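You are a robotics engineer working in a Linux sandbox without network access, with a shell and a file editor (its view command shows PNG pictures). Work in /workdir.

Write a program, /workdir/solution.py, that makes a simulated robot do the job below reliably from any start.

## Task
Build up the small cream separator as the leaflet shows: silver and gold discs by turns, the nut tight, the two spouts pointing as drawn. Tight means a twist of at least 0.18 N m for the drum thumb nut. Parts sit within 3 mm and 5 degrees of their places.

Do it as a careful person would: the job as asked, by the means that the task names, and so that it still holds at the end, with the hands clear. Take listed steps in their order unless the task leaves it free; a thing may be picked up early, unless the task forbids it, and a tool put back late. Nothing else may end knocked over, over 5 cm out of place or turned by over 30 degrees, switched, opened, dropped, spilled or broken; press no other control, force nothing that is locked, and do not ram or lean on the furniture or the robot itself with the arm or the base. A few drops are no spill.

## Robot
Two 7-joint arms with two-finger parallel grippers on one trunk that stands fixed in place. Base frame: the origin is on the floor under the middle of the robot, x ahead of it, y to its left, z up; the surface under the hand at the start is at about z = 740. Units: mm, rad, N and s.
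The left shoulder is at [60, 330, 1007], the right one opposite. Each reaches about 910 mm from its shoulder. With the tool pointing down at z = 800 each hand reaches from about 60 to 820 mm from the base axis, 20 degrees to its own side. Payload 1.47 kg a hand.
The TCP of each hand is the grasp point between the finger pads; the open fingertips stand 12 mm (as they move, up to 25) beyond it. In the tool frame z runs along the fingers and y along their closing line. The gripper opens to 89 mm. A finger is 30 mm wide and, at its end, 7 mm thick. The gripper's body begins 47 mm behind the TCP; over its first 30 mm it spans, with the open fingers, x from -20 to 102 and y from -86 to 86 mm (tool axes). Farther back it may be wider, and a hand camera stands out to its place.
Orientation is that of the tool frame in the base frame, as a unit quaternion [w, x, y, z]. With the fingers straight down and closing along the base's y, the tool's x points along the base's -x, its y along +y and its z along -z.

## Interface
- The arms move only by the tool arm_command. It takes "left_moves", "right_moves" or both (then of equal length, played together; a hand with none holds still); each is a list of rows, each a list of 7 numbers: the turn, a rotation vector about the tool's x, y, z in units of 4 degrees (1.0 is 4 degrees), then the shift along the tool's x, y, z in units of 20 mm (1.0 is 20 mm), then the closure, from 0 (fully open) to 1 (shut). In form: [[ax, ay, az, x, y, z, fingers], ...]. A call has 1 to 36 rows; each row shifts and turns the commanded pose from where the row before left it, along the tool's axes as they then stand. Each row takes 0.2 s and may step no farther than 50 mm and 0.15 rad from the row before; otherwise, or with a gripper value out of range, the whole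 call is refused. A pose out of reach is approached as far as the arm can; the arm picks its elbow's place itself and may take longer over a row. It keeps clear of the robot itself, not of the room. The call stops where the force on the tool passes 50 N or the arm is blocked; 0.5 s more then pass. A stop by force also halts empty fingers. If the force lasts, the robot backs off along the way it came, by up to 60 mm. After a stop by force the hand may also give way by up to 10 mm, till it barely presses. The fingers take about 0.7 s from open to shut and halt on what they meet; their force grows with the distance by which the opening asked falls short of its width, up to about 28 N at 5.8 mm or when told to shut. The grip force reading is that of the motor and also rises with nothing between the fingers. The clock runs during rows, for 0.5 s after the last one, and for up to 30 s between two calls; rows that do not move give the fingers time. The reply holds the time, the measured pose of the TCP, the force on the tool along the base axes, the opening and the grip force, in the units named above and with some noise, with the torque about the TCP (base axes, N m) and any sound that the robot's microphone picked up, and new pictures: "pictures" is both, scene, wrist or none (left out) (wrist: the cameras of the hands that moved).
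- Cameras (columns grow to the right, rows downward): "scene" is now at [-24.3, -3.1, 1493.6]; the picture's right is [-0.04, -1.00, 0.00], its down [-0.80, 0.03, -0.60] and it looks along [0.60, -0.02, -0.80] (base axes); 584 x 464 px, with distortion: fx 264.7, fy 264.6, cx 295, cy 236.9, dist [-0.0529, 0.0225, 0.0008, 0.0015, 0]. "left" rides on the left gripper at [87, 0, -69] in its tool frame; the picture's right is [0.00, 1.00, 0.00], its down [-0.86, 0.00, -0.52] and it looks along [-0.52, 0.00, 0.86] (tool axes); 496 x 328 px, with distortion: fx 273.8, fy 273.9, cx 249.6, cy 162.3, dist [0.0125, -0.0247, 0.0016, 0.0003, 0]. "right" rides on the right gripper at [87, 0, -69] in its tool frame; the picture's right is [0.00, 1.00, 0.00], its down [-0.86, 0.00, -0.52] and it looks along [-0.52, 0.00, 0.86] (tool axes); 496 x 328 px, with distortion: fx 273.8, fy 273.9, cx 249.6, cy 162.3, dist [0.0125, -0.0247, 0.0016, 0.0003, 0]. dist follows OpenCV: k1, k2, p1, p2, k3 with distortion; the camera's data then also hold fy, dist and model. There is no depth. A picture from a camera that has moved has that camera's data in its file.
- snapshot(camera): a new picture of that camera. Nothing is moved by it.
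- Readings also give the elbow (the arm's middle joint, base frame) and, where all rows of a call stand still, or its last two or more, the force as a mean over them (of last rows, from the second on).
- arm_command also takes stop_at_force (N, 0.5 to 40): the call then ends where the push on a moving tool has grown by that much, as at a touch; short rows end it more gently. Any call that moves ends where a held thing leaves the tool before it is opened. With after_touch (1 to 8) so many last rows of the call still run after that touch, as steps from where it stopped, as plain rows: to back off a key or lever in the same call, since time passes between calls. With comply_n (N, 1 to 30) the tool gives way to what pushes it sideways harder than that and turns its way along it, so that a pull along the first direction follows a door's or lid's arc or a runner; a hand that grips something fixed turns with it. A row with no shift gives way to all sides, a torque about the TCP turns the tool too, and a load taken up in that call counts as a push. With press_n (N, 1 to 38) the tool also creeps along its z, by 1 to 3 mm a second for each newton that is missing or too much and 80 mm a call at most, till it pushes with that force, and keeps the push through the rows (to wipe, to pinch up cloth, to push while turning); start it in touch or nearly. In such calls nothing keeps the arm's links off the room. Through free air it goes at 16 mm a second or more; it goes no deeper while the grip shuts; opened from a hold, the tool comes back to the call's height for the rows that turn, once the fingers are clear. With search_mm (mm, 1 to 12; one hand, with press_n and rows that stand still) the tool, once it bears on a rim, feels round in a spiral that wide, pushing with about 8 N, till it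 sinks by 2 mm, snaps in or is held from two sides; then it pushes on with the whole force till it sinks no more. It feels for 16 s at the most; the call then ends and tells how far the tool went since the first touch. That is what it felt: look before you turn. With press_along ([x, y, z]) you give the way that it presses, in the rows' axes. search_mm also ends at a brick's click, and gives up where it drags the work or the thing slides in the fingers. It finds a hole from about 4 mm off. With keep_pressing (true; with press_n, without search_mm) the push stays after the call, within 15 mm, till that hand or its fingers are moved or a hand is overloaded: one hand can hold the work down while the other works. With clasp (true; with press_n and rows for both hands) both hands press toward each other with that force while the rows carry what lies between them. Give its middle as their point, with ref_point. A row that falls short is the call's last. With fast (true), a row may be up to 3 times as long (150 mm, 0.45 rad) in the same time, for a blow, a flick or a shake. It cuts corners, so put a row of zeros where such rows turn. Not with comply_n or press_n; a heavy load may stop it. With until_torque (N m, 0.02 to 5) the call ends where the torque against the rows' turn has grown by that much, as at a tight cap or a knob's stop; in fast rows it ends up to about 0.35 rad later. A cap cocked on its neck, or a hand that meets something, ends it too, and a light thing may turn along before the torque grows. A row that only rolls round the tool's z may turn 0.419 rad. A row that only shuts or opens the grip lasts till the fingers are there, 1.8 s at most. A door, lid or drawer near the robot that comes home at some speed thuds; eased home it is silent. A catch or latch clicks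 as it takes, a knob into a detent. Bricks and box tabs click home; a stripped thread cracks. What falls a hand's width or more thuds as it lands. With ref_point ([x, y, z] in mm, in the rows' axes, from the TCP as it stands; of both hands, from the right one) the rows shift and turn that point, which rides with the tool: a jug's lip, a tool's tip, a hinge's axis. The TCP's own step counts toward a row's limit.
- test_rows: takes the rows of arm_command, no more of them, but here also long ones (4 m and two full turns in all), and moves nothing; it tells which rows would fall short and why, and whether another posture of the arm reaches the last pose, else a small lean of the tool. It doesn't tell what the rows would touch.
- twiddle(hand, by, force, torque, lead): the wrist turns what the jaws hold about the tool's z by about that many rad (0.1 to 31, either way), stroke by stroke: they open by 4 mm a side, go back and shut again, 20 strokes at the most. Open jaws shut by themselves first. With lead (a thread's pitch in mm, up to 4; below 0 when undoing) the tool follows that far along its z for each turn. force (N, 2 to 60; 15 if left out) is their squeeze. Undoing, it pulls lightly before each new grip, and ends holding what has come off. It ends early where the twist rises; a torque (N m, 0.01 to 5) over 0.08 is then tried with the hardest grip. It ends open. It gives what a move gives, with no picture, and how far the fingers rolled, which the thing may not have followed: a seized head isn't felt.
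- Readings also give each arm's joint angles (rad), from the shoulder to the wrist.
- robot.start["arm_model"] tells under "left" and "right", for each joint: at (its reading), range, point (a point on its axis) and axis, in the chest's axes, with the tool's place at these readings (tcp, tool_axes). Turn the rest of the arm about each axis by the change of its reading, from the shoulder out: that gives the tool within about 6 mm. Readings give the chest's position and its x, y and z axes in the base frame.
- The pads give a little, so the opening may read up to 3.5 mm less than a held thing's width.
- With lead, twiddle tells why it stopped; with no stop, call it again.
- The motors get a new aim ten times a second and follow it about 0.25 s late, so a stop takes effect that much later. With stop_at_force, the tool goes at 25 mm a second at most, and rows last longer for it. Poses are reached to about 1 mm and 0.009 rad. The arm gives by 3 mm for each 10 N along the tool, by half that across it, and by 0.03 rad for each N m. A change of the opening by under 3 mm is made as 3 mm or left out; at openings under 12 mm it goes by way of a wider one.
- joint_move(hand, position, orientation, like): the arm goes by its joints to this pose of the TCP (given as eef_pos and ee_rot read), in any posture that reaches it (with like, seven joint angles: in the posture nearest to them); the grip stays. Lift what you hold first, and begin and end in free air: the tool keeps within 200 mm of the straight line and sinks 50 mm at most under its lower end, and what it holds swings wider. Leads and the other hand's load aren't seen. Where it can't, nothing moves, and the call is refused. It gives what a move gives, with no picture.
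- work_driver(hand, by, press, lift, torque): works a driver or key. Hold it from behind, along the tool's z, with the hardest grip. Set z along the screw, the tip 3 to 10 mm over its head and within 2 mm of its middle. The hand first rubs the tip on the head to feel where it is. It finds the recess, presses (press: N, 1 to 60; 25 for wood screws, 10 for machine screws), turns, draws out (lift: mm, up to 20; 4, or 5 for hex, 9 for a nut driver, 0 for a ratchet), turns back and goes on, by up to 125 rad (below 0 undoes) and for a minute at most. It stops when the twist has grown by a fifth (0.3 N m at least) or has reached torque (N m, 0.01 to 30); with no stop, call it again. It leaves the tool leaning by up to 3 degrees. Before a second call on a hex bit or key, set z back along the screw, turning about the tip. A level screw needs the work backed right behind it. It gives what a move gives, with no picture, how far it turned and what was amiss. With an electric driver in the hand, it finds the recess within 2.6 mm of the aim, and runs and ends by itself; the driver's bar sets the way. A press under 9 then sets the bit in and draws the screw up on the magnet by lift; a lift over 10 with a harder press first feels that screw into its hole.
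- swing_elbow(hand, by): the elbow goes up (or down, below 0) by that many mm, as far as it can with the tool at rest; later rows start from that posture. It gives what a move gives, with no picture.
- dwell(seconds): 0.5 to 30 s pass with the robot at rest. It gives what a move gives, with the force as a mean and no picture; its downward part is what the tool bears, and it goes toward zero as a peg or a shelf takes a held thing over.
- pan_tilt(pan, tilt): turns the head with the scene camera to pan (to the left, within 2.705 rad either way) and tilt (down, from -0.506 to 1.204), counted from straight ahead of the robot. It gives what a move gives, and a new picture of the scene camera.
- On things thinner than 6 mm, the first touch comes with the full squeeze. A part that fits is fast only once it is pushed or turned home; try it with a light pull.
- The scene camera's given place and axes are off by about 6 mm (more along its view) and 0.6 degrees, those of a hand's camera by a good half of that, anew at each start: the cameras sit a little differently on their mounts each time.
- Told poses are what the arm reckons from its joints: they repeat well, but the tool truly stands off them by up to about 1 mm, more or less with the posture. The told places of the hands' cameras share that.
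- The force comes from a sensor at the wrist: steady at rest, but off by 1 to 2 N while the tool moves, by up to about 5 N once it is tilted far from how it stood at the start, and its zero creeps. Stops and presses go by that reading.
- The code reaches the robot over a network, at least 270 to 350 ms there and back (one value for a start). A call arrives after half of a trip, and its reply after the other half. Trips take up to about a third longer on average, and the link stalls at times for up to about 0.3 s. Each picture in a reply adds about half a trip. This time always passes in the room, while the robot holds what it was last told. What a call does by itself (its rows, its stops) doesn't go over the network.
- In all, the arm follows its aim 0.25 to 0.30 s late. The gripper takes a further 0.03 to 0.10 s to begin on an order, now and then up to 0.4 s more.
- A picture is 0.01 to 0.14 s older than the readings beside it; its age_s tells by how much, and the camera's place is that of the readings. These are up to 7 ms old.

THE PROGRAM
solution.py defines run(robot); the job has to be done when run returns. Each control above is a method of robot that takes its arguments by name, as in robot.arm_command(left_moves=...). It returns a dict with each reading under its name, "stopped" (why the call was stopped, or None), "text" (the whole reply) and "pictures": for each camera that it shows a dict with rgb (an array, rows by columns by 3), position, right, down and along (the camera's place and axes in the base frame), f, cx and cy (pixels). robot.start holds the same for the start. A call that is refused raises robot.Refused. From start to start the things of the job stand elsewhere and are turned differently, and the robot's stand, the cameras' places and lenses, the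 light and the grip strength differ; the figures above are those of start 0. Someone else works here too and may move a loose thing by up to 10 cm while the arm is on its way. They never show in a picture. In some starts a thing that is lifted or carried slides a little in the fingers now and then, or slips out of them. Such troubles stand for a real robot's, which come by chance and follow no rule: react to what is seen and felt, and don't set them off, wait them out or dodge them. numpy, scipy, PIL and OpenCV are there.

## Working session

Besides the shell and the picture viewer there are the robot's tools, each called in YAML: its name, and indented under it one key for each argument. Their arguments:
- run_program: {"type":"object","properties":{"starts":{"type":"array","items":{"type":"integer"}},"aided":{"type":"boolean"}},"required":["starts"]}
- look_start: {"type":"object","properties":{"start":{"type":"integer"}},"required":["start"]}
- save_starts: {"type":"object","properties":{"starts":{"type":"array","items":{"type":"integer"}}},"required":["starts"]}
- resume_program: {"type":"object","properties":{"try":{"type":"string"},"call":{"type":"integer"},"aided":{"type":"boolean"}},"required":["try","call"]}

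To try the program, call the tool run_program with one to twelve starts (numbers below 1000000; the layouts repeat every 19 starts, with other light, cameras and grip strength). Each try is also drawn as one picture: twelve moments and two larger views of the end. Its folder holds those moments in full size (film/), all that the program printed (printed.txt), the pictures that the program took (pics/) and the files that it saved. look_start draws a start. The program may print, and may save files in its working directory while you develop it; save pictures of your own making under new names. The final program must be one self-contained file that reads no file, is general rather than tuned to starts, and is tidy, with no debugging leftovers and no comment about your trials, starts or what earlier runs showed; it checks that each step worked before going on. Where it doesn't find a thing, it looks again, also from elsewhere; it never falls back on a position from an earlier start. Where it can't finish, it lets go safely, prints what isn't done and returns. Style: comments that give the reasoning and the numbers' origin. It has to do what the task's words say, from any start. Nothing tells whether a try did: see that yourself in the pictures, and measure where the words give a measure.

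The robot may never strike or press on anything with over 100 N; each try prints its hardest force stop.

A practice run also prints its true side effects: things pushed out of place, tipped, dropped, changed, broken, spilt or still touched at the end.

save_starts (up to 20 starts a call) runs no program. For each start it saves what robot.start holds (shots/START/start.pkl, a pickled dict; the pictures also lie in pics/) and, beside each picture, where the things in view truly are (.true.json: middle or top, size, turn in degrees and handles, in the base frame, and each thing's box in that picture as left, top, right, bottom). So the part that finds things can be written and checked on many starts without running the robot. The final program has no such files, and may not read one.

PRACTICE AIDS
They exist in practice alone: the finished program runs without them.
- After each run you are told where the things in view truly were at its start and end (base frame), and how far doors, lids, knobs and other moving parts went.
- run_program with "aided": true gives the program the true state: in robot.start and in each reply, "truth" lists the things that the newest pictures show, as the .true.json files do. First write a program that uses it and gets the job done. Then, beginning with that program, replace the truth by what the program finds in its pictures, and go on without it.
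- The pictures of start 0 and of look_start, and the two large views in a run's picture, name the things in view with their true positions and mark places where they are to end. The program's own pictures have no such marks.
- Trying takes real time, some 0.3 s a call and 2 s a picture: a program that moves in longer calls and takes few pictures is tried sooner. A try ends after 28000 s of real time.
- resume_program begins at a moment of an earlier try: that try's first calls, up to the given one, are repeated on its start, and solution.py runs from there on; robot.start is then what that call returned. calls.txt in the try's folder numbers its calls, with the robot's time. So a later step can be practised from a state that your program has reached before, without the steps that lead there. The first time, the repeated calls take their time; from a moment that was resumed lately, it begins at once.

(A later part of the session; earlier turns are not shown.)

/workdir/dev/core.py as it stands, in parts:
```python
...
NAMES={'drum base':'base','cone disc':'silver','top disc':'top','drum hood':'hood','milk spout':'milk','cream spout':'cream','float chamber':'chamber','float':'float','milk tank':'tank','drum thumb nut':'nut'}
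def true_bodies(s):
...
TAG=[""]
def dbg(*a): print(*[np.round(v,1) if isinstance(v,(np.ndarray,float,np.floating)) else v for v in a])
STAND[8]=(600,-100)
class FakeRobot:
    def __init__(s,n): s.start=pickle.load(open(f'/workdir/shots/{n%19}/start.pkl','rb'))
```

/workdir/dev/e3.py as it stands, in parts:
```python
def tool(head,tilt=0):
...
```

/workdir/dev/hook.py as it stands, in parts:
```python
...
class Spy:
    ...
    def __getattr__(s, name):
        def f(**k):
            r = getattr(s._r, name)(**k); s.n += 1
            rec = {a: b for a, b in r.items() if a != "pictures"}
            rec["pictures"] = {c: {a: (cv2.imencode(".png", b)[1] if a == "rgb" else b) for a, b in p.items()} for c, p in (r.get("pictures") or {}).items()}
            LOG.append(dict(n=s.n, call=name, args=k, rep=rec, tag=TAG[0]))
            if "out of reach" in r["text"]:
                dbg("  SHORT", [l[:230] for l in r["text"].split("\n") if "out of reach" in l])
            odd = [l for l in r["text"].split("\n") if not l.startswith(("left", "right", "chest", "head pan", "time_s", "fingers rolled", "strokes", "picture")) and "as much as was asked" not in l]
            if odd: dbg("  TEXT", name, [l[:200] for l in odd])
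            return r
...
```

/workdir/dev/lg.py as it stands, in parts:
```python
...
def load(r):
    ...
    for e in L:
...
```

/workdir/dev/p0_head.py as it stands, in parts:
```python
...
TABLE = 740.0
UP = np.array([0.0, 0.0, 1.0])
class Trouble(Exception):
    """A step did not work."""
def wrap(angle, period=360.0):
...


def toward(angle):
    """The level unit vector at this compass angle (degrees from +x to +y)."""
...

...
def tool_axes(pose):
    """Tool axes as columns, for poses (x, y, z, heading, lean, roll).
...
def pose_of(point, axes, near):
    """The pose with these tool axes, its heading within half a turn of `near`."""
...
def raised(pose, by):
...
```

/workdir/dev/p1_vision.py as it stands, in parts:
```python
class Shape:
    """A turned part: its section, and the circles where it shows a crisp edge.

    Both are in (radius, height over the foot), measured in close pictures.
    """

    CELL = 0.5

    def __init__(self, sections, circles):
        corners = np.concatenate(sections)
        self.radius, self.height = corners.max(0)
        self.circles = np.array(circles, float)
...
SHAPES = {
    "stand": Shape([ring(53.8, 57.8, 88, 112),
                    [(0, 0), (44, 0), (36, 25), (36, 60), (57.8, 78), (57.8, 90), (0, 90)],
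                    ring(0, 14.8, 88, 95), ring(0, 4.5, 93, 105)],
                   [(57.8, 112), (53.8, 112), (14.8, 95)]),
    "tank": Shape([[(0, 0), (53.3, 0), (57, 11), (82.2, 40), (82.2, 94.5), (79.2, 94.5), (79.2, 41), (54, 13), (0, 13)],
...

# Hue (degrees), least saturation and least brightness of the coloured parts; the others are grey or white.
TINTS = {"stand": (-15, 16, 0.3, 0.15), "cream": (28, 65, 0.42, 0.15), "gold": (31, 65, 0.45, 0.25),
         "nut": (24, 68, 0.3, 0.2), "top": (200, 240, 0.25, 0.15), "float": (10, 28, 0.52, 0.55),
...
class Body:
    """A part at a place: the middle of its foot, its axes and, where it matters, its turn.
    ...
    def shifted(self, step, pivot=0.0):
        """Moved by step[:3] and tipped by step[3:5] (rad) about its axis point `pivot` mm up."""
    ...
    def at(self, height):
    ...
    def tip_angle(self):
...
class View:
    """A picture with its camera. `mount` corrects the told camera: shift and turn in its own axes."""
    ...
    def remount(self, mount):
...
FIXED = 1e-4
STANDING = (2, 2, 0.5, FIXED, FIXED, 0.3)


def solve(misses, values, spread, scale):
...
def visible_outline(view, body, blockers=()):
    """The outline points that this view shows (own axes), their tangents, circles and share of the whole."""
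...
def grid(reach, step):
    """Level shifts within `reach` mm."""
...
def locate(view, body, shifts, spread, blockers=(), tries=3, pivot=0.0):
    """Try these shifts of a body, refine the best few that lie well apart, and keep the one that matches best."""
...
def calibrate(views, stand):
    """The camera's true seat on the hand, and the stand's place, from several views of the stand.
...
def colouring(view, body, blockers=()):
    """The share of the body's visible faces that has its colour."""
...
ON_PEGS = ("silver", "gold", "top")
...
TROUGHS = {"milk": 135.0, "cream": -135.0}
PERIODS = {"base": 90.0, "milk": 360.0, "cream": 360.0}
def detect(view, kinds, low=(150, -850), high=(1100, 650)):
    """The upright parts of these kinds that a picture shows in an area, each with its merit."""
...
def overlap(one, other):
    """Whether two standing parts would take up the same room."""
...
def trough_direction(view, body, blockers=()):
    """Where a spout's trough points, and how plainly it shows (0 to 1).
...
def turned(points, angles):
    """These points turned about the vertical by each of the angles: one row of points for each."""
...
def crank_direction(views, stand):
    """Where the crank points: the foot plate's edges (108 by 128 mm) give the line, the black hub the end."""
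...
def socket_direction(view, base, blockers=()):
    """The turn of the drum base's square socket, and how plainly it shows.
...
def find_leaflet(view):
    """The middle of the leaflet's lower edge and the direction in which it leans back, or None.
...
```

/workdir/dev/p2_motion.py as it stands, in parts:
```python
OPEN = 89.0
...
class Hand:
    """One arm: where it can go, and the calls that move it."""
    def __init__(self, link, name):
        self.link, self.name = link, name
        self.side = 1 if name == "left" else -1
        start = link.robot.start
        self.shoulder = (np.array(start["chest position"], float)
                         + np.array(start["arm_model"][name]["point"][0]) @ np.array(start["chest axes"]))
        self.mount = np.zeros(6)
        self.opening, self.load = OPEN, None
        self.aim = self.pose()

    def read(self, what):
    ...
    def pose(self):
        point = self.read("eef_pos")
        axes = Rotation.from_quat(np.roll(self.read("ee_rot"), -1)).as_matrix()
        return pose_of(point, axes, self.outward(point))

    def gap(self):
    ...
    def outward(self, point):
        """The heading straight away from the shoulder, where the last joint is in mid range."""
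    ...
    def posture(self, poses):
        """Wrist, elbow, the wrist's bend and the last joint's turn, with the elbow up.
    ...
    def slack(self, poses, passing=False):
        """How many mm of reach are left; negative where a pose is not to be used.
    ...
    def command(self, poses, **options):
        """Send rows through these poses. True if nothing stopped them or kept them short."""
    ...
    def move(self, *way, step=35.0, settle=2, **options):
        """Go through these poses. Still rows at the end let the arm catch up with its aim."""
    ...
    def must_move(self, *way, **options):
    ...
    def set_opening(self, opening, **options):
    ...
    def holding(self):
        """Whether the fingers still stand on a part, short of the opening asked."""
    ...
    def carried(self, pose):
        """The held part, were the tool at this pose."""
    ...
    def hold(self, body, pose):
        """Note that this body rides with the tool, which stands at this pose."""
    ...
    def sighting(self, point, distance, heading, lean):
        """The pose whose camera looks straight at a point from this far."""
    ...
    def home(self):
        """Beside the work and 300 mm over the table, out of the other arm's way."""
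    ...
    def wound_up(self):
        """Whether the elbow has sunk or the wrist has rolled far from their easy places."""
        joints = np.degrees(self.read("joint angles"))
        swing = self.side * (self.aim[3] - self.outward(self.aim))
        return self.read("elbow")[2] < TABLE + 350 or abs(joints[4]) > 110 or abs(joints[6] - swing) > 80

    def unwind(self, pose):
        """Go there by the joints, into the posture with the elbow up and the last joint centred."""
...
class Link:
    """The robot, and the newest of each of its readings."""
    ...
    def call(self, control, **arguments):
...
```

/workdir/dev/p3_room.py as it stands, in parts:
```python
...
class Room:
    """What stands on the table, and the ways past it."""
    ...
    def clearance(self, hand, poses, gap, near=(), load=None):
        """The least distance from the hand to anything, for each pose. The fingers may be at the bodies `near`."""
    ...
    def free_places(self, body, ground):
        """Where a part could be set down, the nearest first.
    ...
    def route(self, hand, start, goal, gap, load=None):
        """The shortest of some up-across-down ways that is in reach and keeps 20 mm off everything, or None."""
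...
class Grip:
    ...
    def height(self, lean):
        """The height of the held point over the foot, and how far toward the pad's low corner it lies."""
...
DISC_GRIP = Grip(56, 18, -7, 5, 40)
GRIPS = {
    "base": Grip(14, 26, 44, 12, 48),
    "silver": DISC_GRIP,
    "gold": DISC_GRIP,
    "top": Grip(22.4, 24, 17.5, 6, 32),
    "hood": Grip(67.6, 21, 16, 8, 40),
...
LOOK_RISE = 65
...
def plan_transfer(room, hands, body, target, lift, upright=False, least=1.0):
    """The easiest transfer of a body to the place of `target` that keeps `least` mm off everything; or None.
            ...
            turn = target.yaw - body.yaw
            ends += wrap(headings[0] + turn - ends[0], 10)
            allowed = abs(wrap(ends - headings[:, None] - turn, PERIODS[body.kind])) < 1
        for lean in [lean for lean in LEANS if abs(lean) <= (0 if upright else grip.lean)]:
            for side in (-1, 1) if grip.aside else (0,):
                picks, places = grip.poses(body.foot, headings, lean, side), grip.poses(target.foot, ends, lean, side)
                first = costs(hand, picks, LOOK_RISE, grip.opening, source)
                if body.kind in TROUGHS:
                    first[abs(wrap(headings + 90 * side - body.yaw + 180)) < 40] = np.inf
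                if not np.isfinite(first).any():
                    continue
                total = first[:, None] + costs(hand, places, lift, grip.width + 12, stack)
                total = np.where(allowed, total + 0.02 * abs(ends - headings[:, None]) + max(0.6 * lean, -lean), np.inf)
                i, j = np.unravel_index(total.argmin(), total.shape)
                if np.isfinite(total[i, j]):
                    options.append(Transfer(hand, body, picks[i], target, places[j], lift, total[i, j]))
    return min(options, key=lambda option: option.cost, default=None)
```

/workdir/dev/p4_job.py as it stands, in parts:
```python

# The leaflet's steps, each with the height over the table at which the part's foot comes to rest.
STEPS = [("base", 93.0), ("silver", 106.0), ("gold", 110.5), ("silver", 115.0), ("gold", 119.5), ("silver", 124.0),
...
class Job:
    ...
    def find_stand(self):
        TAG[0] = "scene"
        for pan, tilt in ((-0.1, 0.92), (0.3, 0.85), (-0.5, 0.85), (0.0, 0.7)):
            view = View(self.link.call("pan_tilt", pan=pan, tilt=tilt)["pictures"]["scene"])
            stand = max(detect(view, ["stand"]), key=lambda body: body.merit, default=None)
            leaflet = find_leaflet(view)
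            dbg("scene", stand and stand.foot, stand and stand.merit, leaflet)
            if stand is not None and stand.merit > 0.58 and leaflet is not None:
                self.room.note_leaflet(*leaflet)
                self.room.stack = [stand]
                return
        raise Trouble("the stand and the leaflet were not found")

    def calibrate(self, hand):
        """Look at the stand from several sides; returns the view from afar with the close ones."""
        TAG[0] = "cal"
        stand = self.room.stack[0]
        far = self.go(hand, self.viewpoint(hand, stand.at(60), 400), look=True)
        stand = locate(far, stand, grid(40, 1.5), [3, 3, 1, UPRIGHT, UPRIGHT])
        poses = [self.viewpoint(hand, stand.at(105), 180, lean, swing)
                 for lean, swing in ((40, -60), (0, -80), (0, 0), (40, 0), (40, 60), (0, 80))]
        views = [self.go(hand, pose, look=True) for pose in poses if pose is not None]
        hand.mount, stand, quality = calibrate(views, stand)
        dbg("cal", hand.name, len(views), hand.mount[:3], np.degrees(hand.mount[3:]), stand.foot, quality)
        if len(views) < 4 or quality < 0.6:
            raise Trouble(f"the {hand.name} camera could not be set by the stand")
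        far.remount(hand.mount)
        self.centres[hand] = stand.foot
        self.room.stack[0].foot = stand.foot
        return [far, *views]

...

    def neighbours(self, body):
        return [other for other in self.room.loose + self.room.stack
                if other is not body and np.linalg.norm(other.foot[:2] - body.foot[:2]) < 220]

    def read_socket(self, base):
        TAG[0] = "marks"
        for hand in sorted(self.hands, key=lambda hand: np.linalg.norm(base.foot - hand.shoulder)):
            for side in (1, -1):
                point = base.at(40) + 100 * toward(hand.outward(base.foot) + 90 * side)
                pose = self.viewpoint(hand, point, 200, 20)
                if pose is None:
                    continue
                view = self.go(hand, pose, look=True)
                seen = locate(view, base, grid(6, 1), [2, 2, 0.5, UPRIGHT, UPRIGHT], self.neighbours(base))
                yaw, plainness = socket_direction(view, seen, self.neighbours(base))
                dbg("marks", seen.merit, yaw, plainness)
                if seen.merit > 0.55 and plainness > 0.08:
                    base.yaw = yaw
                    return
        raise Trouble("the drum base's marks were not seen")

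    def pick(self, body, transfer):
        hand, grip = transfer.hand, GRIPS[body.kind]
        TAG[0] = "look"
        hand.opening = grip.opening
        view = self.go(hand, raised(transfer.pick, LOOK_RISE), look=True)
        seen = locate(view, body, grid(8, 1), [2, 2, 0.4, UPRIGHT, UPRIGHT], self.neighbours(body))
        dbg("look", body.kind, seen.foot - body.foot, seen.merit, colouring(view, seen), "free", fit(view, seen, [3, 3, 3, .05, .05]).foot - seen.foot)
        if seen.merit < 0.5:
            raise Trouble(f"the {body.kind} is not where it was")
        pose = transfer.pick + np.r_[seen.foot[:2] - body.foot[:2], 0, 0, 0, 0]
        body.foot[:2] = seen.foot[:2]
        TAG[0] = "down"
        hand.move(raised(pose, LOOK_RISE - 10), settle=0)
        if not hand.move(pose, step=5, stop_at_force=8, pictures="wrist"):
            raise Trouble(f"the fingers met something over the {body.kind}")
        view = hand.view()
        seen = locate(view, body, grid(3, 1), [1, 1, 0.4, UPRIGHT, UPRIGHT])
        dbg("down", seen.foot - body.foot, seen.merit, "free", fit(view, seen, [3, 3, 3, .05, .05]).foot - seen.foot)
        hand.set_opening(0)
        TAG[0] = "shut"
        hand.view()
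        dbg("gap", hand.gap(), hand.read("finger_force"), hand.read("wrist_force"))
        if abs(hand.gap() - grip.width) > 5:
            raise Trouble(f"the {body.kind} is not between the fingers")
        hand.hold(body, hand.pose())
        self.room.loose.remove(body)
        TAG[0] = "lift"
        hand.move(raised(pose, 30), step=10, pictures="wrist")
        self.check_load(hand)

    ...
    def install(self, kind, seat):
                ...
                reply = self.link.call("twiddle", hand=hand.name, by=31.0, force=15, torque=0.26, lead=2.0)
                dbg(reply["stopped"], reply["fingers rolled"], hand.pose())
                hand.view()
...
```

```bash
cd /workdir/dev; sed -i 's/ - body.yaw + 180)) < 40\]/ - body.yaw)) < 40]/' p3_room.py; git mv 2>/dev/null; rm p4_job.py
python3 - <<'E'
s=open('p2_motion.py').read()
s=s.replace('''        return pose_of(point, axes, self.outward(point))
''','''        return pose_of(point, axes, self.outward(point) + self.side * np.degrees(self.read("joint angles")[6]))
''')
s=s.replace("self.opening, self.load = OPEN, None","self.opening, self.load, self.source = OPEN, None, None")
open('p2_motion.py','w').write(s)
E
cat > p4_look.py <<'E'


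# The leaflet's steps, each with the height over the table at which the part's foot comes to rest.
STEPS = [("base", 95.0), ("silver", 105.5), ("gold", 110.3), ("silver", 115.0), ("gold", 119.8), ("silver", 124.5),
         ("top", 129.3), ("hood", 103.0), ("nut", 163.0), ("milk", 104.0), ("cream", 134.0), ("chamber", 164.0),
         ("float", 183.0), ("tank", 201.0)]
# From 450 mm a hand's camera takes in 800 by 540 mm, so these views cover all that the arms can reach.
SURVEY = {"left": [(400, 280), (760, 270)], "right": [(420, -150), (460, -520), (720, -470), (760, -120)]}
TRIES = 6


class Lookout:
    """Moves the hands about, and keeps track of where things are."""

    def __init__(self, robot):
        self.link, self.room = Link(robot), Room()
        self.hands = [Hand(self.link, "left"), Hand(self.link, "right")]
        self.centres = {}
        self.hints, self.ground = [], []

    def travel(self, hand, goal, **options):
        way = self.room.route(hand, hand.aim, goal, max(hand.gap(), hand.opening), hand.load)
        if way is None:
            raise Trouble(f"there is no free way for the {hand.name} hand")
        hand.must_move(*way, **options)

    def park(self, hand):
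        if np.linalg.norm(hand.aim[:3] - hand.home()[:3]) > 30:
            self.travel(hand, hand.home())

    def go(self, hand, goal):
        """Move there past everything, once the other arm is out of the way, and take a picture."""
        self.park(self.hands[hand is self.hands[0]])
        self.travel(hand, goal, pictures="wrist")
        return hand.view()

    def look_at(self, hand, point, distance, lean=31, swing=0):
        """A picture of a point from the clear pose nearest to the wanted one; None if there is no such pose.

        At a lean of 31 degrees the camera looks straight down.
        """
        choices = [(abs(tilt - lean) + 0.3 * abs(turn - swing) + 60 * abs(far - 1),
                    hand.sighting(point, far * distance, hand.outward(point) + turn, tilt))
                   for tilt in (0, 10, 20, 31, 40, 50) for turn in range(-120, 121, 20) for far in (0.85, 1, 1.2)]
        poses = np.array([pose for _, pose in sorted(choices, key=lambda choice: choice[0])])
        poses = poses[hand.slack(poses) > 5]
        if len(poses):
            poses = poses[self.room.clearance(hand, poses, max(hand.gap(), hand.opening)) > 22]
        return self.go(hand, poses[0]) if len(poses) else None

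    def nearest_hand(self, point):
        return min(self.hands, key=lambda hand: np.linalg.norm(point - hand.shoulder))

    def find_stand(self):
        """Clear the head camera's view, and find the stand and the leaflet with it."""
        for hand in self.hands:
            hand.unwind(hand.home())
        TAG[0] = "scene"
        stand = None
        for pan, tilt in ((-0.1, 0.92), (0.3, 0.85), (-0.5, 0.85), (0.0, 0.7), (0.1, 1.1)):
            view = View(self.link.call("pan_tilt", pan=pan, tilt=tilt)["pictures"]["scene"])
            stands = [body for body in detect(view, ["stand"]) if body.merit > 0.55]
            stand = stand or max(stands, key=lambda body: body.merit, default=None)
            self.room.leaflet = self.room.leaflet or find_leaflet(view)
            dbg("scene", stand and stand.foot, stand and stand.merit, self.room.leaflet)
            if stand and self.room.leaflet:
                self.room.stack = [stand]
                return
        raise Trouble("the stand and the leaflet were not found")

    def set_camera(self, hand):
        """Calibrate a hand's camera on the stand. Returns the views taken, the one from afar first."""
        TAG[0] = "cal"
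        hand.opening = 0
        far = self.look_at(hand, self.room.stack[0].at(60), 400)
        if far is None:
            raise Trouble(f"the {hand.name} hand can't look at the stand")
        stand = locate(far, self.room.stack[0], grid(40, 1.5), STANDING)
        views = [self.look_at(hand, stand.at(105), 180, lean, swing)
                 for lean, swing in ((40, -60), (0, -80), (0, 0), (40, 0), (40, 60), (0, 80))]
        views = [view for view in views if view]
        mount, stand, quality = calibrate(views, stand) if len(views) > 3 else (None, None, 0)
        dbg("cal", hand.name, len(views), mount[:3], np.degrees(mount[3:]), stand.foot, quality)
        if quality < 0.55:
            raise Trouble(f"the {hand.name} camera could not be set by the stand")
        hand.mount = mount
        far.remount(mount)
        # Each arm keeps its own measure of the stand, which has that arm's errors in it.
        self.centres[hand] = self.room.stack[0].foot = stand.foot
        return [far, *views]

    def survey(self):
        """Calibrate both cameras, and find the crank and the parts."""
        wide, close = [], []
        for hand in self.hands[::-1]:
            views = self.set_camera(hand)
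            close += views
            TAG[0] = "survey"
            wide += views[:1] + [self.look_at(hand, np.r_[spot, TABLE], 450) for spot in SURVEY[hand.name]]
        self.room.stack[0].yaw = crank_direction(close, self.room.stack[0])
        dbg("crank", self.room.stack[0].yaw)
        self.take_stock([view for view in wide if view])
        self.search()

    def wanted(self):
        return [kind for kind, _ in STEPS[len(self.room.stack) - 1:]]

    def missing(self):
        kinds = self.wanted()
        for body in self.room.loose:
            kinds.remove(body.kind)
        return kinds

    def take_stock(self, views):
        """Add the missing parts that these pictures show: large ones first, and no two in one place."""
        found = []
        for view in views:
            for body in detect(view, [kind for kind in SHAPES if kind in self.missing()]):
                if body.kind in TROUGHS:
                    body.yaw, plainness = trough_direction(view, body)
                    body.merit *= min(1.0, 0.4 + 0.7 * plainness)
                found.append(body)
        for body in sorted(found, key=lambda body: (list(SHAPES).index(body.kind), -body.merit)):
            if (body.merit > 0.62 and body.kind in self.missing()
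                    and not any(overlap(body, other) for other in self.room.loose + self.room.stack[:1])):
                self.room.loose.append(body)
                dbg("  stock", body.kind, np.round(body.foot), body.merit)
                self.ground.append(body.foot)
                if body.foot[2] > TABLE + 10:
                    self.room.pegs = [peg for peg in self.room.pegs if np.linalg.norm(peg - body.foot) > 40] + [body.foot]
        self.room.all_known = not self.missing()

    def lose(self, body):
        """A part is not where it was; it will be looked for round that place first."""
        self.room.loose.remove(body)
        self.hints.append(body.foot)
        self.room.all_known = False

    def search(self):
        """Look until no part is missing: round the hinted places, then all over the table from new sides."""
        TAG[0] = "search"
        spots = [np.r_[x, y, TABLE] for y in (300, 30, -240, -510) for x in (380, 700)]
        looks = [(np.r_[hint[:2], TABLE], swing) for swing in (0, 70, -70) for hint in self.hints]
        self.hints = []
        for point, swing in looks + [(spot, swing) for swing in (60, -60) for spot in spots]:
            if not self.missing():
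                return
            dbg("search", self.missing(), point, swing)
            hand = self.nearest_hand(point)
            hand.opening = 0
            view = self.look_at(hand, point, 360, swing=swing)
            self.take_stock([view] if view else [])

    def neighbours(self, body):
        return [other for other in self.room.loose + self.room.stack
                if other is not body and np.linalg.norm(other.foot[:2] - body.foot[:2]) < 220]

    def confirm(self, view, body, reach):
        """The body as this close picture shows it, within `reach` mm of where it was."""
        blockers = self.neighbours(body)
        seen = locate(view, body, grid(reach, 1), STANDING if body.tip_angle() < 1 else TIPPED, blockers)
        dbg(TAG[0], body.kind, seen.foot - body.foot, seen.merit, colouring(view, seen, blockers))
        if seen.merit < 0.5 or colouring(view, seen, blockers) < 0.5:
            self.lose(body)
            raise Trouble(f"the {NAMES[body.kind]} is not where it was")
        return seen

    def check_neighbours(self, view, body):
        """Someone may have moved a part that this picture should show, perhaps into the hand's way."""
        for other in self.neighbours(body):
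            blockers = self.neighbours(other)
            if other in self.room.loose and visible_outline(view, other, blockers)[3] > 0.7:
                seen = locate(view, other, grid(8, 1), STANDING, blockers, tries=2)
                if seen.merit < 0.7: dbg("  neighbour", other.kind, seen.merit, colouring(view, seen, blockers))
                if seen.merit < 0.4:
                    self.lose(other)
                    raise Trouble(f"the {NAMES[other.kind]} is not where it was")

    def read_socket(self, base):
        """Look at the drum base from the side to learn how its socket is turned."""
        TAG[0] = "marks"
        for hand in sorted(self.hands, key=lambda hand: np.linalg.norm(base.foot - hand.shoulder)):
            for angle in (90, -90, 180, 0):
                view = self.look_at(hand, base.at(40) + 100 * toward(hand.outward(base.foot) + angle), 200, 20)
                if view is None or visible_outline(view, base, self.neighbours(base))[3] < 0.5:
                    continue
                yaw, plainness = socket_direction(view, self.confirm(view, base, 8), self.neighbours(base))
                dbg("marks", yaw, plainness)
                if plainness > 0.09:
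                    base.yaw = yaw
                    return
        raise Trouble("the drum base's marks were not seen")
E
cat > p5_job.py <<'E'


# 0.18 N m is asked; the rest allows for the wrist sensor's error.
TIGHT = 0.26
# The drum's square socket can turn this far (degrees) each way on the spindle.
SOCKET_PLAY = 8.0


class Job(Lookout):
    """Builds the separator, one checked step after the other."""

    def __init__(self, robot):
        super().__init__(robot)
        self.bearer = None
        self.nut_tight = False

    def target(self, hand, kind, seat):
        stand = self.room.stack[0]
        yaw = stand.yaw + TROUGHS.get(kind, 0) if kind in PERIODS else None
        return Body(kind, self.centres.get(hand, stand.foot) + seat * UP, yaw=yaw)

    def plan_to_stand(self, body, seat, least):
        """A disc is let go on the stem, just before the fingertips (7 mm below it) meet the stand or the disc under it."""
        target = self.target(None, body.kind, max(seat + 6, 120) if GRIPS[body.kind] is DISC_GRIP else seat)
        top = max(part.at(part.shape.height)[2] for part in self.room.stack)
        return plan_transfer(self.room, self.hands, body, target, max(top + 22 - target.foot[2], 30),
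                             upright=body.kind == "nut", least=least)

    def plan_to_table(self, body, seat, least):
        """A transfer to a free place from which the part can then be taken to the stand."""
        index = self.room.loose.index(body)
        for place in self.room.free_places(body, self.ground)[:30]:
            transfer = plan_transfer(self.room, self.hands, body, Body(body.kind, place), 45, least=least)
            if transfer:
                yaw = None if body.yaw is None else body.yaw + transfer.place[3] - transfer.pick[3]
                self.room.loose[index] = Body(body.kind, place, yaw=yaw)
                onward = self.plan_to_stand(self.room.loose[index], seat, 5.0)
                self.room.loose[index] = body
                if onward:
                    return transfer
        return None

    def plan(self, kind, seat):
        """The next transfer for this step. The hand's balls are a few mm oversize, which a last try makes use of."""
        bodies = [body for body in self.room.loose if body.kind == kind]
        if not bodies:
            raise Trouble(f"the {NAMES[kind]} was not found")
        if kind == "base" and bodies[0].yaw is None:
            self.read_socket(bodies[0])
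        for least in (1.0, -6.0):
            for planner in (self.plan_to_stand, self.plan_to_table):
                transfers = [transfer for body in bodies if (transfer := planner(body, seat, least))]
                if transfers:
                    return min(transfers, key=lambda transfer: transfer.cost)
        self.lose(bodies[0])
        raise Trouble(f"no hand can take the {NAMES[kind]}")

    def grasp(self, transfer):
        """Look at the part from just above, come down round it and shut the fingers."""
        hand, body, grip = transfer.hand, transfer.body, GRIPS[transfer.body.kind]
        dbg("=====", body.kind, hand.name, transfer.pick, transfer.place, transfer.cost)
        if hand.wound_up():
            dbg("unwind", np.degrees(hand.read("joint angles")), hand.read("elbow"))
            self.park(hand)
            hand.unwind(hand.home())
        TAG[0] = "look"
        hand.opening = grip.opening
        view = self.go(hand, raised(transfer.pick, LOOK_RISE))
        seen = self.confirm(view, body, 8)
        self.check_neighbours(view, body)
        self.follow_trough(view, seen)
        tip = Rotation.align_vectors([seen.axes[:, 2]], [UP])[0].as_matrix()
        foot = np.r_[seen.foot[:2], body.foot[2]]
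        pose = pose_of(foot + tip @ (transfer.pick[:3] - body.foot), tip @ tool_axes(transfer.pick), transfer.pick[3])
        body.foot, body.axes, body.yaw = foot, seen.axes, seen.yaw
        TAG[0] = "down"
        hand.must_move(pose + np.r_[(LOOK_RISE - 10) * seen.axes[:, 2], 0, 0, 0], settle=0)
        if not hand.move(pose, step=4, stop_at_force=7, pictures="wrist") and hand.aim[2] > pose[2] + 3:
            self.lose(body)
            raise Trouble(f"the fingers met something over the {NAMES[body.kind]}")
        self.confirm(hand.view(), body, 3)
        # The full squeeze comes at 6 mm under the width; asking for less would only shoot a slipping part away.
        TAG[0] = "shut"
        hand.set_opening(grip.width - 8, pictures="wrist")
        dbg("gap", hand.gap(), hand.read("finger_force"), hand.read("wrist_force"))
        if abs(hand.gap() - grip.width) > (2.5 if grip.aside else 4.5):
            self.lose(body)
            raise Trouble(f"the {NAMES[body.kind]} is not between the fingers")
        # The part's height is still known here, so this picture tells its swell and where it sits in the hand.
        view = hand.view()
        seen = locate(view, body, grid(3, 1), (1, 1, 0.02, FIXED, FIXED, 0.3))
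        dbg("shut", seen.foot - body.foot, seen.merit, seen.swell)
        hand.hold(seen if seen.merit > 0.5 else body, view.tool)
        hand.source = body, pose[3]
        self.room.loose.remove(body)

    @staticmethod
    def follow_trough(view, body):
        """Update a spout's direction if the picture shows its trough plainly."""
        if body.kind in TROUGHS:
            yaw, plainness = trough_direction(view, body)
            dbg("  trough", wrap(yaw - body.yaw), plainness)
            if plainness > 0.5:
                body.yaw = yaw

    def check_load(self, hand):
        """Find the held part anew in the hand's picture. A change under 1.4 mm and 2 degrees is taken for noise."""
        name, view = NAMES[hand.load.kind], hand.view()
        if not hand.holding():
            raise Trouble(f"the {name} slipped out of the fingers")
        expected, axes = hand.carried(view.tool), tool_axes(view.tool)
        pivot = GRIPS[expected.kind].height(view.tool[4])[0]
        seen = expected
        for swing in (0, 6, -6, 12, -12, 20, -20):
            guess = expected.shifted(np.r_[0, 0, 0, np.radians(swing) * axes[:2, 1]], pivot)
            found = locate(view, guess, grid(10, 1) @ axes[:, [0, 2, 1]].T, (1, 1, 1, 0.04, 0.04, FIXED), pivot=pivot)
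            seen = max(seen, found, key=lambda body: body.merit)
            if seen.merit > 0.7:
                break
        slide, tipped = np.linalg.norm(seen.foot - expected.foot), np.linalg.norm(seen.axes[:, 2] - expected.axes[:, 2])
        dbg("held", (seen.foot - expected.foot) @ axes, "tip", np.degrees(tipped), seen.merit, hand.gap())
        if seen.merit < 0.4:
            raise Trouble(f"the {name} has shifted in the fingers")
        body = seen if seen.merit > 0.55 and (slide > 1.4 or np.degrees(tipped) > 2) else expected
        self.follow_trough(view, body)
        hand.hold(body, view.tool)

    @staticmethod
    def placing(hand, target, heading):
        """The tool pose, near this heading, that stands the held part upright at the target."""
        if target.yaw is not None:
            heading += wrap(target.yaw - hand.load.yaw - heading, PERIODS[target.kind])
        pose = np.r_[0, 0, 0, heading, hand.aim[4:]]
        upright = Rotation.align_vectors([UP], [hand.carried(pose).axes[:, 2]])[0].as_matrix()
        pose = pose_of(pose[:3], upright @ tool_axes(pose), heading)
        pose[:3] = target.foot - hand.carried(pose).foot
        return pose

    @staticmethod
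    def lower(hand, pose):
        """Go straight down to this pose, or until the part rests. Returns how far short of the pose that was.

        A stop comes 0.25 s late, which at 7.5 mm a second adds about 6 N.
        """
        beyond = 0 if GRIPS[hand.load.kind] is DISC_GRIP else 4
        if hand.aim[2] > pose[2] + 16 and not hand.move(np.r_[hand.aim[:2], pose[2] + 15, hand.aim[3:]],
                                                        step=2.5, stop_at_force=4, settle=0):
            return hand.aim[2] - pose[2]
        hand.move(np.r_[hand.aim[:2], pose[2] - beyond, hand.aim[3:]], step=1.5, stop_at_force=4)
        return hand.pose()[2] - pose[2]

    def set_down(self, hand, target, heading, lift):
        """Bring the held part over the target and lower it; if it lands on a rim, look again and feel for the way in."""
        # The arm's height is good to 2 mm. A disc slides on by itself, and the nut waits on the thread's start.
        allowed = {"nut": 13.0, "silver": 12.0, "gold": 12.0}.get(target.kind, 3.5)
        TAG[0] = "hover"
        self.go(hand, raised(self.placing(hand, target, heading), lift))
        for attempt in range(3):
            self.check_load(hand)
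            TAG[0] = "place"
            hand.must_move(raised(self.placing(hand, target, heading), lift - 14), step=7, pictures="wrist")
            self.check_load(hand)
            pose = self.placing(hand, target, heading)
            hand.must_move(raised(pose, lift - 16))
            short = self.lower(hand, pose)
            dbg("placed", short, hand.read("wrist_force"), hand.gap())
            if short > allowed and attempt > 0 and hand.holding():
                down = -tool_axes(hand.aim)[2]
                hand.command(np.array([hand.aim] * 3), press_n=8, search_mm=4, press_along=down.tolist())
                short = self.lower(hand, pose)
                dbg("felt", short, hand.read("wrist_force"), hand.gap())
            if not hand.holding():
                raise Trouble(f"the {NAMES[target.kind]} slipped out of the fingers")
            if short <= allowed:
                return
            hand.must_move(np.r_[hand.aim[:2], pose[2] + lift, hand.aim[3:]], step=6, pictures="wrist")
        raise Trouble(f"the {NAMES[target.kind]} does not go down into its place")

    def lift(self, hand):
        TAG[0] = "lift"
        hand.must_move(raised(hand.aim, 30), step=10, pictures="wrist")
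        self.check_load(hand)

    @staticmethod
    def release(hand):
        """Open by 6 mm a side and rise until the fingertips are clear."""
        TAG[0] = "release"
        hand.load = None
        hand.set_opening(hand.gap() + 12)
        hand.must_move(raised(hand.aim, 40), step=10)

    def tighten(self, hand, target):
        """Run the nut down its 2 mm thread until the twist has twice risen to TIGHT with the nut on the hood."""
        TAG[0] = "nut"
        hand.load, grip, firm = None, GRIPS["nut"], 0
        for _ in range(10):
            reply = self.link.call("twiddle", hand=hand.name, by=10.0, force=15, torque=TIGHT, lead=2.0)
            hand.aim, hand.opening = hand.pose(), grip.width + 12
            view = hand.view()
            nut = locate(view, target, np.arange(-3.0, 14)[:, None] * UP, (0.3, 0.3, 3, 0.02, 0.02, 0.1))
            dbg("twiddle", reply["stopped"], reply["fingers rolled"], hand.aim, "nut", nut.foot - target.foot, nut.merit)
            if nut.merit < 0.5 or colouring(view, nut) < 0.5:
                raise Trouble("the nut has left the stem")
            resisted = "torque" in (reply["stopped"] or "")
            if resisted and nut.foot[2] > target.foot[2] + 4.5:
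                # A nut that binds this high has started askew: back it off by a turn.
                self.link.call("twiddle", hand=hand.name, by=-6.0, force=15, lead=-2.0)
                hand.aim, resisted = hand.pose(), False
            firm = firm + 1 if resisted else 0
            # The tool wanders by a few mm, so it is centred anew, high enough to follow 10 rad (3.2 mm) of thread.
            hand.must_move(grip.poses(target.foot + 2 * UP, hand.aim[3:4], 0, 0)[0], step=3)
            if firm == 2:
                # Tightening has driven the drum to the end of its play; bring it back square with the spindle.
                hand.set_opening(grip.width - 8)
                hand.move(hand.aim + [0, 0, 0, SOCKET_PLAY, 0, 0])
                self.nut_tight = True
                return
        raise Trouble("the nut does not come tight")

    def sits_right(self, view, target):
        """Whether a picture shows the part in its place, and the best fit of it there."""
        below = [body for body in self.room.stack if body is not target]
        rims = [body for body in below if body.shape.radius > 50]
        heights = np.arange(-12.0, 13)[:, None] * UP
        if target.shape.radius > 50:
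            guess = target
            seen = locate(view, guess, (grid(3, 1) + heights[:, None]).reshape(-1, 3), (1, 1, 2, 0.02, 0.02, 0.3))
        else:
            # A small part's size tells its distance poorly. Holding it to the axis of the rim round it does that.
            rim = Body(rims[-1].kind, np.r_[target.foot[:2], rims[-1].foot[2]])
            shift = locate(view, rim, grid(3, 1), STANDING, [target]).foot - rim.foot
            guess, play = target.shifted(np.r_[shift, 0, 0]), 0.3 if target.kind == "float" else 0.03
            stem = below[1:2] if target.kind in ON_PEGS else []
            seen = locate(view, guess, heights, (play, play, 3, 0.02, 0.02, 0.3), rims + stem)
        miss, shown = seen.foot - guess.foot, seen.merit > 0.55 and colouring(view, seen, rims) > 0.5
        dbg("check", target.kind, miss, "tip", seen.tip_angle(), seen.merit, colouring(view, seen, rims))
        right = shown and np.hypot(*miss[:2]) < 3 and miss[2] < (3 if target.shape.radius > 50 else 4.5) and seen.tip_angle() < 3.5
        if target.kind in TROUGHS:
            seen.yaw, plainness = trough_direction(view, seen)
            dbg("  trough", wrap(seen.yaw - target.yaw), plainness)
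            shown = shown and plainness > 0.4
            right = right and shown and abs(wrap(seen.yaw - target.yaw)) < 3
        return right and (target.kind != "nut" or self.nut_tight), seen if shown else None

    def inspect(self, hand, kind, seat):
        """Whether the part sits in its place; it then joins the stack. Seen astray there, it is loose again."""
        TAG[0] = "check"
        target, astray = self.target(hand, kind, seat), []
        point = target.at(target.shape.height) + (45 * toward(target.yaw) if kind in TROUGHS else 0)
        for swing in (0, 80, -80):
            self.room.stack.append(target)
            try:
                view = self.look_at(hand, point, 190, 31 if kind in TROUGHS else 0, swing)
            finally:
                self.room.stack.pop()
            right, seen = self.sits_right(view, target) if view else (False, None)
            if right:
                self.room.stack.append(target)
                return True
            astray += [seen] if seen else []
        if astray:
            self.room.loose.append(max(astray, key=lambda body: body.merit))
        else:
            self.hints.append(target.foot)
        return False

    def install(self, kind, seat):
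        """One step of the leaflet. After a trouble it goes on from what it finds."""
        bearer, self.bearer = self.bearer, None
        # A part that was let go over the stand may have come to rest in its place.
        if bearer and kind in self.missing() and self.inspect(bearer, kind, seat):
            return
        if self.hints or kind in self.missing():
            self.search()
        transfer = self.plan(kind, seat)
        if np.linalg.norm(transfer.target.foot[:2] - self.room.stack[0].foot[:2]) > 20:
            self.grasp(transfer)
            self.lift(transfer.hand)
            self.put_on_table(transfer.hand, transfer.target, transfer.place[3])
            transfer = self.plan(kind, seat)
        hand = transfer.hand
        self.grasp(transfer)
        target = self.target(hand, kind, transfer.target.foot[2] - self.room.stack[0].foot[2])
        threaded = kind == "nut" and np.linalg.norm(transfer.body.foot[:2] - target.foot[:2]) < 4
        if not threaded:
            self.lift(hand)
        self.bearer = hand
        if not threaded:
            self.set_down(hand, target, transfer.place[3], transfer.lift)
        if kind == "nut":
            self.tighten(hand, target)
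        self.release(hand)
        right, self.bearer = self.inspect(hand, kind, seat), None
        if not right:
            raise Trouble(f"the {NAMES[kind]} does not sit right")

    def put_on_table(self, hand, target, heading):
        self.set_down(hand, target, heading, 45)
        body = hand.carried(hand.pose())
        self.room.loose.append(Body(body.kind, np.r_[body.foot[:2], target.foot[2]], yaw=body.yaw))
        self.release(hand)

    def let_go(self, hand):
        """Put a held part back where it came from, or failing that straight down, and open the fingers."""
        if hand.holding():
            source, heading = hand.source
            target = Body(source.kind, source.foot)
            self.hints.append(source.foot)
            try:
                self.go(hand, raised(self.placing(hand, target, heading), 45))
            except Trouble:
                target.foot[2] = TABLE
            self.lower(hand, self.placing(hand, target, heading))
        self.hints.append(hand.aim[:3])
        if np.linalg.norm(hand.aim[:2] - self.room.stack[0].foot[:2]) > 150:
            self.bearer = None
        self.room.all_known = False
        self.release(hand)

    def recover(self):
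        """Empty the hands, and take both home into an easy posture."""
        TAG[0] = "recover"
        for hand in self.hands if self.room.stack else []:
            try:
                if hand.load:
                    self.let_go(hand)
                elif np.linalg.norm(hand.aim[:3] - hand.home()[:3]) > 30:
                    self.release(hand)
                self.park(hand)
                hand.unwind(hand.home())
            except Trouble as trouble:
                print(f"While clearing the hands: {trouble}.")

    def persist(self, action, *arguments):
        """Try an action until it works; whether it did."""
        for _ in range(TRIES):
            try:
                action(*arguments)
                return True
            except Trouble as trouble:
                dbg("TROUBLE", trouble)
                print(f"Trouble: {trouble}.")
                self.recover()
        return False


def run(robot):
    job = Job(robot)
    if job.persist(job.find_stand) and job.persist(job.survey):
        for kind, seat in STEPS:
            if not job.persist(job.install, kind, seat):
                break
        job.persist(lambda: [job.park(hand) for hand in job.hands])
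    left = job.wanted() if job.room.stack else [kind for kind, _ in STEPS]
    print("Not done: " + ", ".join(NAMES[kind] for kind in left) + "." if left else "The separator is built up.")
E
python3 - <<'E'
s=open('p1_vision.py').read()
s=s.replace("STANDING = (2, 2, 0.5, FIXED, FIXED, 0.3)\n","STANDING = (2, 2, 0.5, FIXED, FIXED, 0.3)\nTIPPED = (2, 2, 1, 0.04, 0.04, 0.1)\n")
s=s.replace("\n# Hue (degrees)",'''NAMES = {"base": "drum base", "silver": "silver disc", "gold": "gold disc", "top": "top disc", "hood": "drum hood",
         "nut": "thumb nut", "milk": "milk spout", "cream": "cream spout", "chamber": "float chamber",
         "float": "float", "tank": "milk tank"}

# Hue (degrees)''',1).replace("}\n\nNAMES","}\nNAMES")
open('p1_vision.py','w').write(s)
for f in('core.py','rz2.py','tro.py'):
    s=open(f).read(); open(f,'w').write(s.replace('NAMES','TNAMES'))
s=open('core.py').read().replace("class FakeRobot:\n","class FakeRobot:\n    Refused=KeyError\n"); open('core.py','w').write(s)
s=open('hook.py').read().replace('"picture")) and','"picture", "taken")) and'); open('hook.py','w').write(s)
E
cat > dry.py <<'E'
from core import *
import sys,time
def setup(s):
    job=Job(FakeRobot(s)); room=job.room
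    B=true_bodies(s); room.stack=[B[-1]]; room.loose=B[:-1]
    discs=[b for b in room.loose if b.kind=='silver']
    for b in discs[1::2]: b.kind='gold'
    for b in room.loose:
        if b.kind not in PERIODS: b.yaw=None
    room.leaflet=find_leaflet(View(job.link.robot.start['pictures']['scene']))
    room.pegs=[b.foot for b in room.loose if b.foot[2]>750]; room.all_known=True; job.ground=[b.foot for b in room.loose]
    for h in job.hands: h.aim=h.home()
    return job
def play(job,t):
    room=job.room; h=t.hand; grip=GRIPS[t.body.kind]
    r1=room.route(h,h.home(),raised(t.pick,LOOK_RISE),grip.opening)
    h.hold(t.body,t.pick); room.loose.remove(t.body)
    r2=room.route(h,raised(t.pick,30),raised(t.place,t.lift),grip.width,h.load); h.load=None
    return f"{t.body.kind[:3]}:{h.name[0]}{t.pick[4]:.0f}/{-t.cost:.0f}"+('' if r1 else '!R1')+('' if r2 else '!R2')
if __name__=='__main__':
  for s in map(int,sys.argv[1:]):
    job=setup(s); room=job.room; out=[]; t0=time.time()
    for kind,seat in STEPS:
        t=job.plan(kind,seat)
        if np.linalg.norm(t.target.foot[:2]-room.stack[0].foot[:2])>20:
            out.append(play(job,t)+f'>{t.target.foot[:2]}'); room.loose.append(Body(kind,t.target.foot,yaw=None if t.body.yaw is None else t.body.yaw+t.place[3]-t.pick[3])); t=job.plan(kind,seat)
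        out.append(play(job,t))
        room.stack.append(job.target(None,kind,seat))
    print(s,' '.join(out),f'{time.time()-t0:.0f}s',flush=True)
E
(python3 dry.py 0 1 2 3 4 5 6 7 8 9 > /tmp/d1.txt 2>&1 &  python3 dry.py 10 11 12 13 14 15 16 17 18 > /tmp/d2.txt 2>&1; wait); cat /tmp/d1.txt /tmp/d2.txt; ./build.sh
```

```text
0 bas:l0/56 sil:l0/50 gol:l0/50 sil:l0/49 gol:l0/49 sil:l-8/44 top:l0/57 hoo:r0/56 nut:l0/57 mil:r0/44 cre:r0/54 cha:r0/56 flo:r0/57 tan:l16/44 28s
1 bas:r0/55 sil:l0/46 gol:l0/46 sil:r8/46 gol:r8/38 sil:r0/41 top:l0/53 hoo:r0/57 nut:r0/56 mil:r0/54 cre:r0/49 cha:r0/56 flo:r0/57 tan:l8/48 27s
2 bas:r0/56 sil:r8/49 gol:r0/47 sil:r8/44 gol:r8/42 sil:r0/43 top:r16/38 hoo:r16/48 nut:r0/48 mil:r0/53 cre:r0/49 cha:r0/56 flo:r0/57 tan:l24/34 39s
3 bas:r0/55 sil:r8/48 gol:r8/47 sil:r8/43 gol:r16/36 sil:r16/35 top:l16/37 hoo:r0/57 nut:r0/57 mil:r0/51 cre:r0/53 cha:r0/56 flo:r16/47 tan:l46/17 29s
4 bas:l8/44 sil:r0/50 gol:r8/51 sil:r0/47 gol:r8/45 sil:r0/47 top:r0/51 hoo:r0/42 nut:r16/39>[640. -60.] nut:r0/57 mil:r0/43 cre:r0/41 cha:r0/56 flo:r0/56 tan:l16/38 42s
5 bas:r0/56 sil:r8/50 gol:r8/49 sil:r0/45 gol:r8/43 sil:r8/45 top:r16/39 hoo:r0/56 nut:r16/41>[660. -20.] nut:r0/57 mil:r0/42 cre:r0/50 cha:r0/56 flo:r0/57 tan:l24/34 36s
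6 bas:r0/53 sil:r8/48 gol:r0/47 sil:r8/45 gol:r8/41 sil:r0/44 top:r8/42 hoo:r8/43 nut:r0/56 mil:r0/56 cre:r0/52 cha:r0/56 flo:r0/57 tan:l16/38 36s
7 bas:r0/52 sil:r8/44 gol:l8/43 sil:l8/41 gol:l8/41 sil:l8/41 top:l8/45 hoo:r0/54 nut:r0/53 mil:r0/45 cre:r8/48 cha:r0/56 flo:r0/57 tan:r24/39 36s
8 bas:r16/46 sil:r8/49 gol:r0/49 sil:r8/46 gol:r8/43 sil:r0/46 top:r0/46 hoo:r0/50 nut:r0/56 mil:r0/41 cre:r0/54 cha:r0/56 flo:r0/53 tan:l16/39 31s
9 bas:r0/55 sil:r8/47 gol:r8/47 sil:r8/42 gol:r16/35 sil:r16/34 top:l16/37 hoo:r0/55 nut:r0/56 mil:r0/53 cre:r0/50 cha:r0/56 flo:r8/49 tan:l24/33 33s
10 bas:r0/54 sil:r8/47 gol:l0/46 sil:l0/46 gol:l0/42 sil:l0/46 top:l0/53 hoo:r0/54 nut:r0/47 mil:r0/50 cre:r0/48 cha:r0/56 flo:r8/53 tan:l8/46 30s
11 bas:r0/53 sil:r8/44 gol:l0/48 sil:l-8/40 gol:r8/35 sil:r0/39 top:l-8/42 hoo:l0/55 nut:r0/54 mil:r0/40 cre:r0/42 cha:r0/54 flo:r0/57 tan:l0/55 26s
12 bas:r0/53 sil:r8/46 gol:l0/46 sil:l0/45 gol:r8/38 sil:r0/41 top:l0/50 hoo:r0/57 nut:l0/52 mil:r0/53 cre:r0/52 cha:r0/56 flo:r16/39 tan:l16/43 33s
13 bas:r0/55 sil:r8/46 gol:r8/47 sil:l0/46 gol:r0/38 sil:r8/43 top:l0/53 hoo:r0/53 nut:r0/52 mil:r0/53 cre:r0/44 cha:r0/56 flo:r0/57 tan:l16/43 35s
14 bas:r0/54 sil:r8/49 gol:r8/47 sil:r8/43 gol:r8/39 sil:r8/39 top:r24/32 hoo:r0/53 nut:r0/57 mil:r0/44 cre:r0/50 cha:r0/56 flo:r0/57 tan:l32/29 35s
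15 bas:l0/57 sil:l0/50 gol:l0/50 sil:l0/50 gol:l0/47 sil:l0/47 top:l0/57 hoo:l0/56 nut:r0/45 mil:r0/43 cre:r0/50 cha:r0/56 flo:r0/53 tan:l0/57 32s
16 bas:l0/55 sil:l0/50 gol:l0/50 sil:l-8/46 gol:l-8/46 sil:l-8/43 top:l0/57 hoo:r0/57 nut:l24/40>[720. 180.] nut:l0/57 mil:r0/53 cre:r0/53 cha:r0/56 flo:r0/57 tan:l0/57 39s
17 bas:r0/56 sil:l0/48 gol:l0/48 sil:l0/48 gol:l0/47 sil:l0/48 top:l0/55 hoo:r0/57 nut:r0/52 mil:r0/44 cre:r0/50 cha:r0/56 flo:r0/57 tan:l8/50 36s
18 bas:r0/56 sil:r8/46 gol:r0/46 sil:r0/42 gol:l8/42 sil:l8/40 top:l8/45 hoo:r0/54 nut:r0/54 mil:r0/54 cre:r0/43 cha:r0/56 flo:r0/57 tan:l24/39 33s
```

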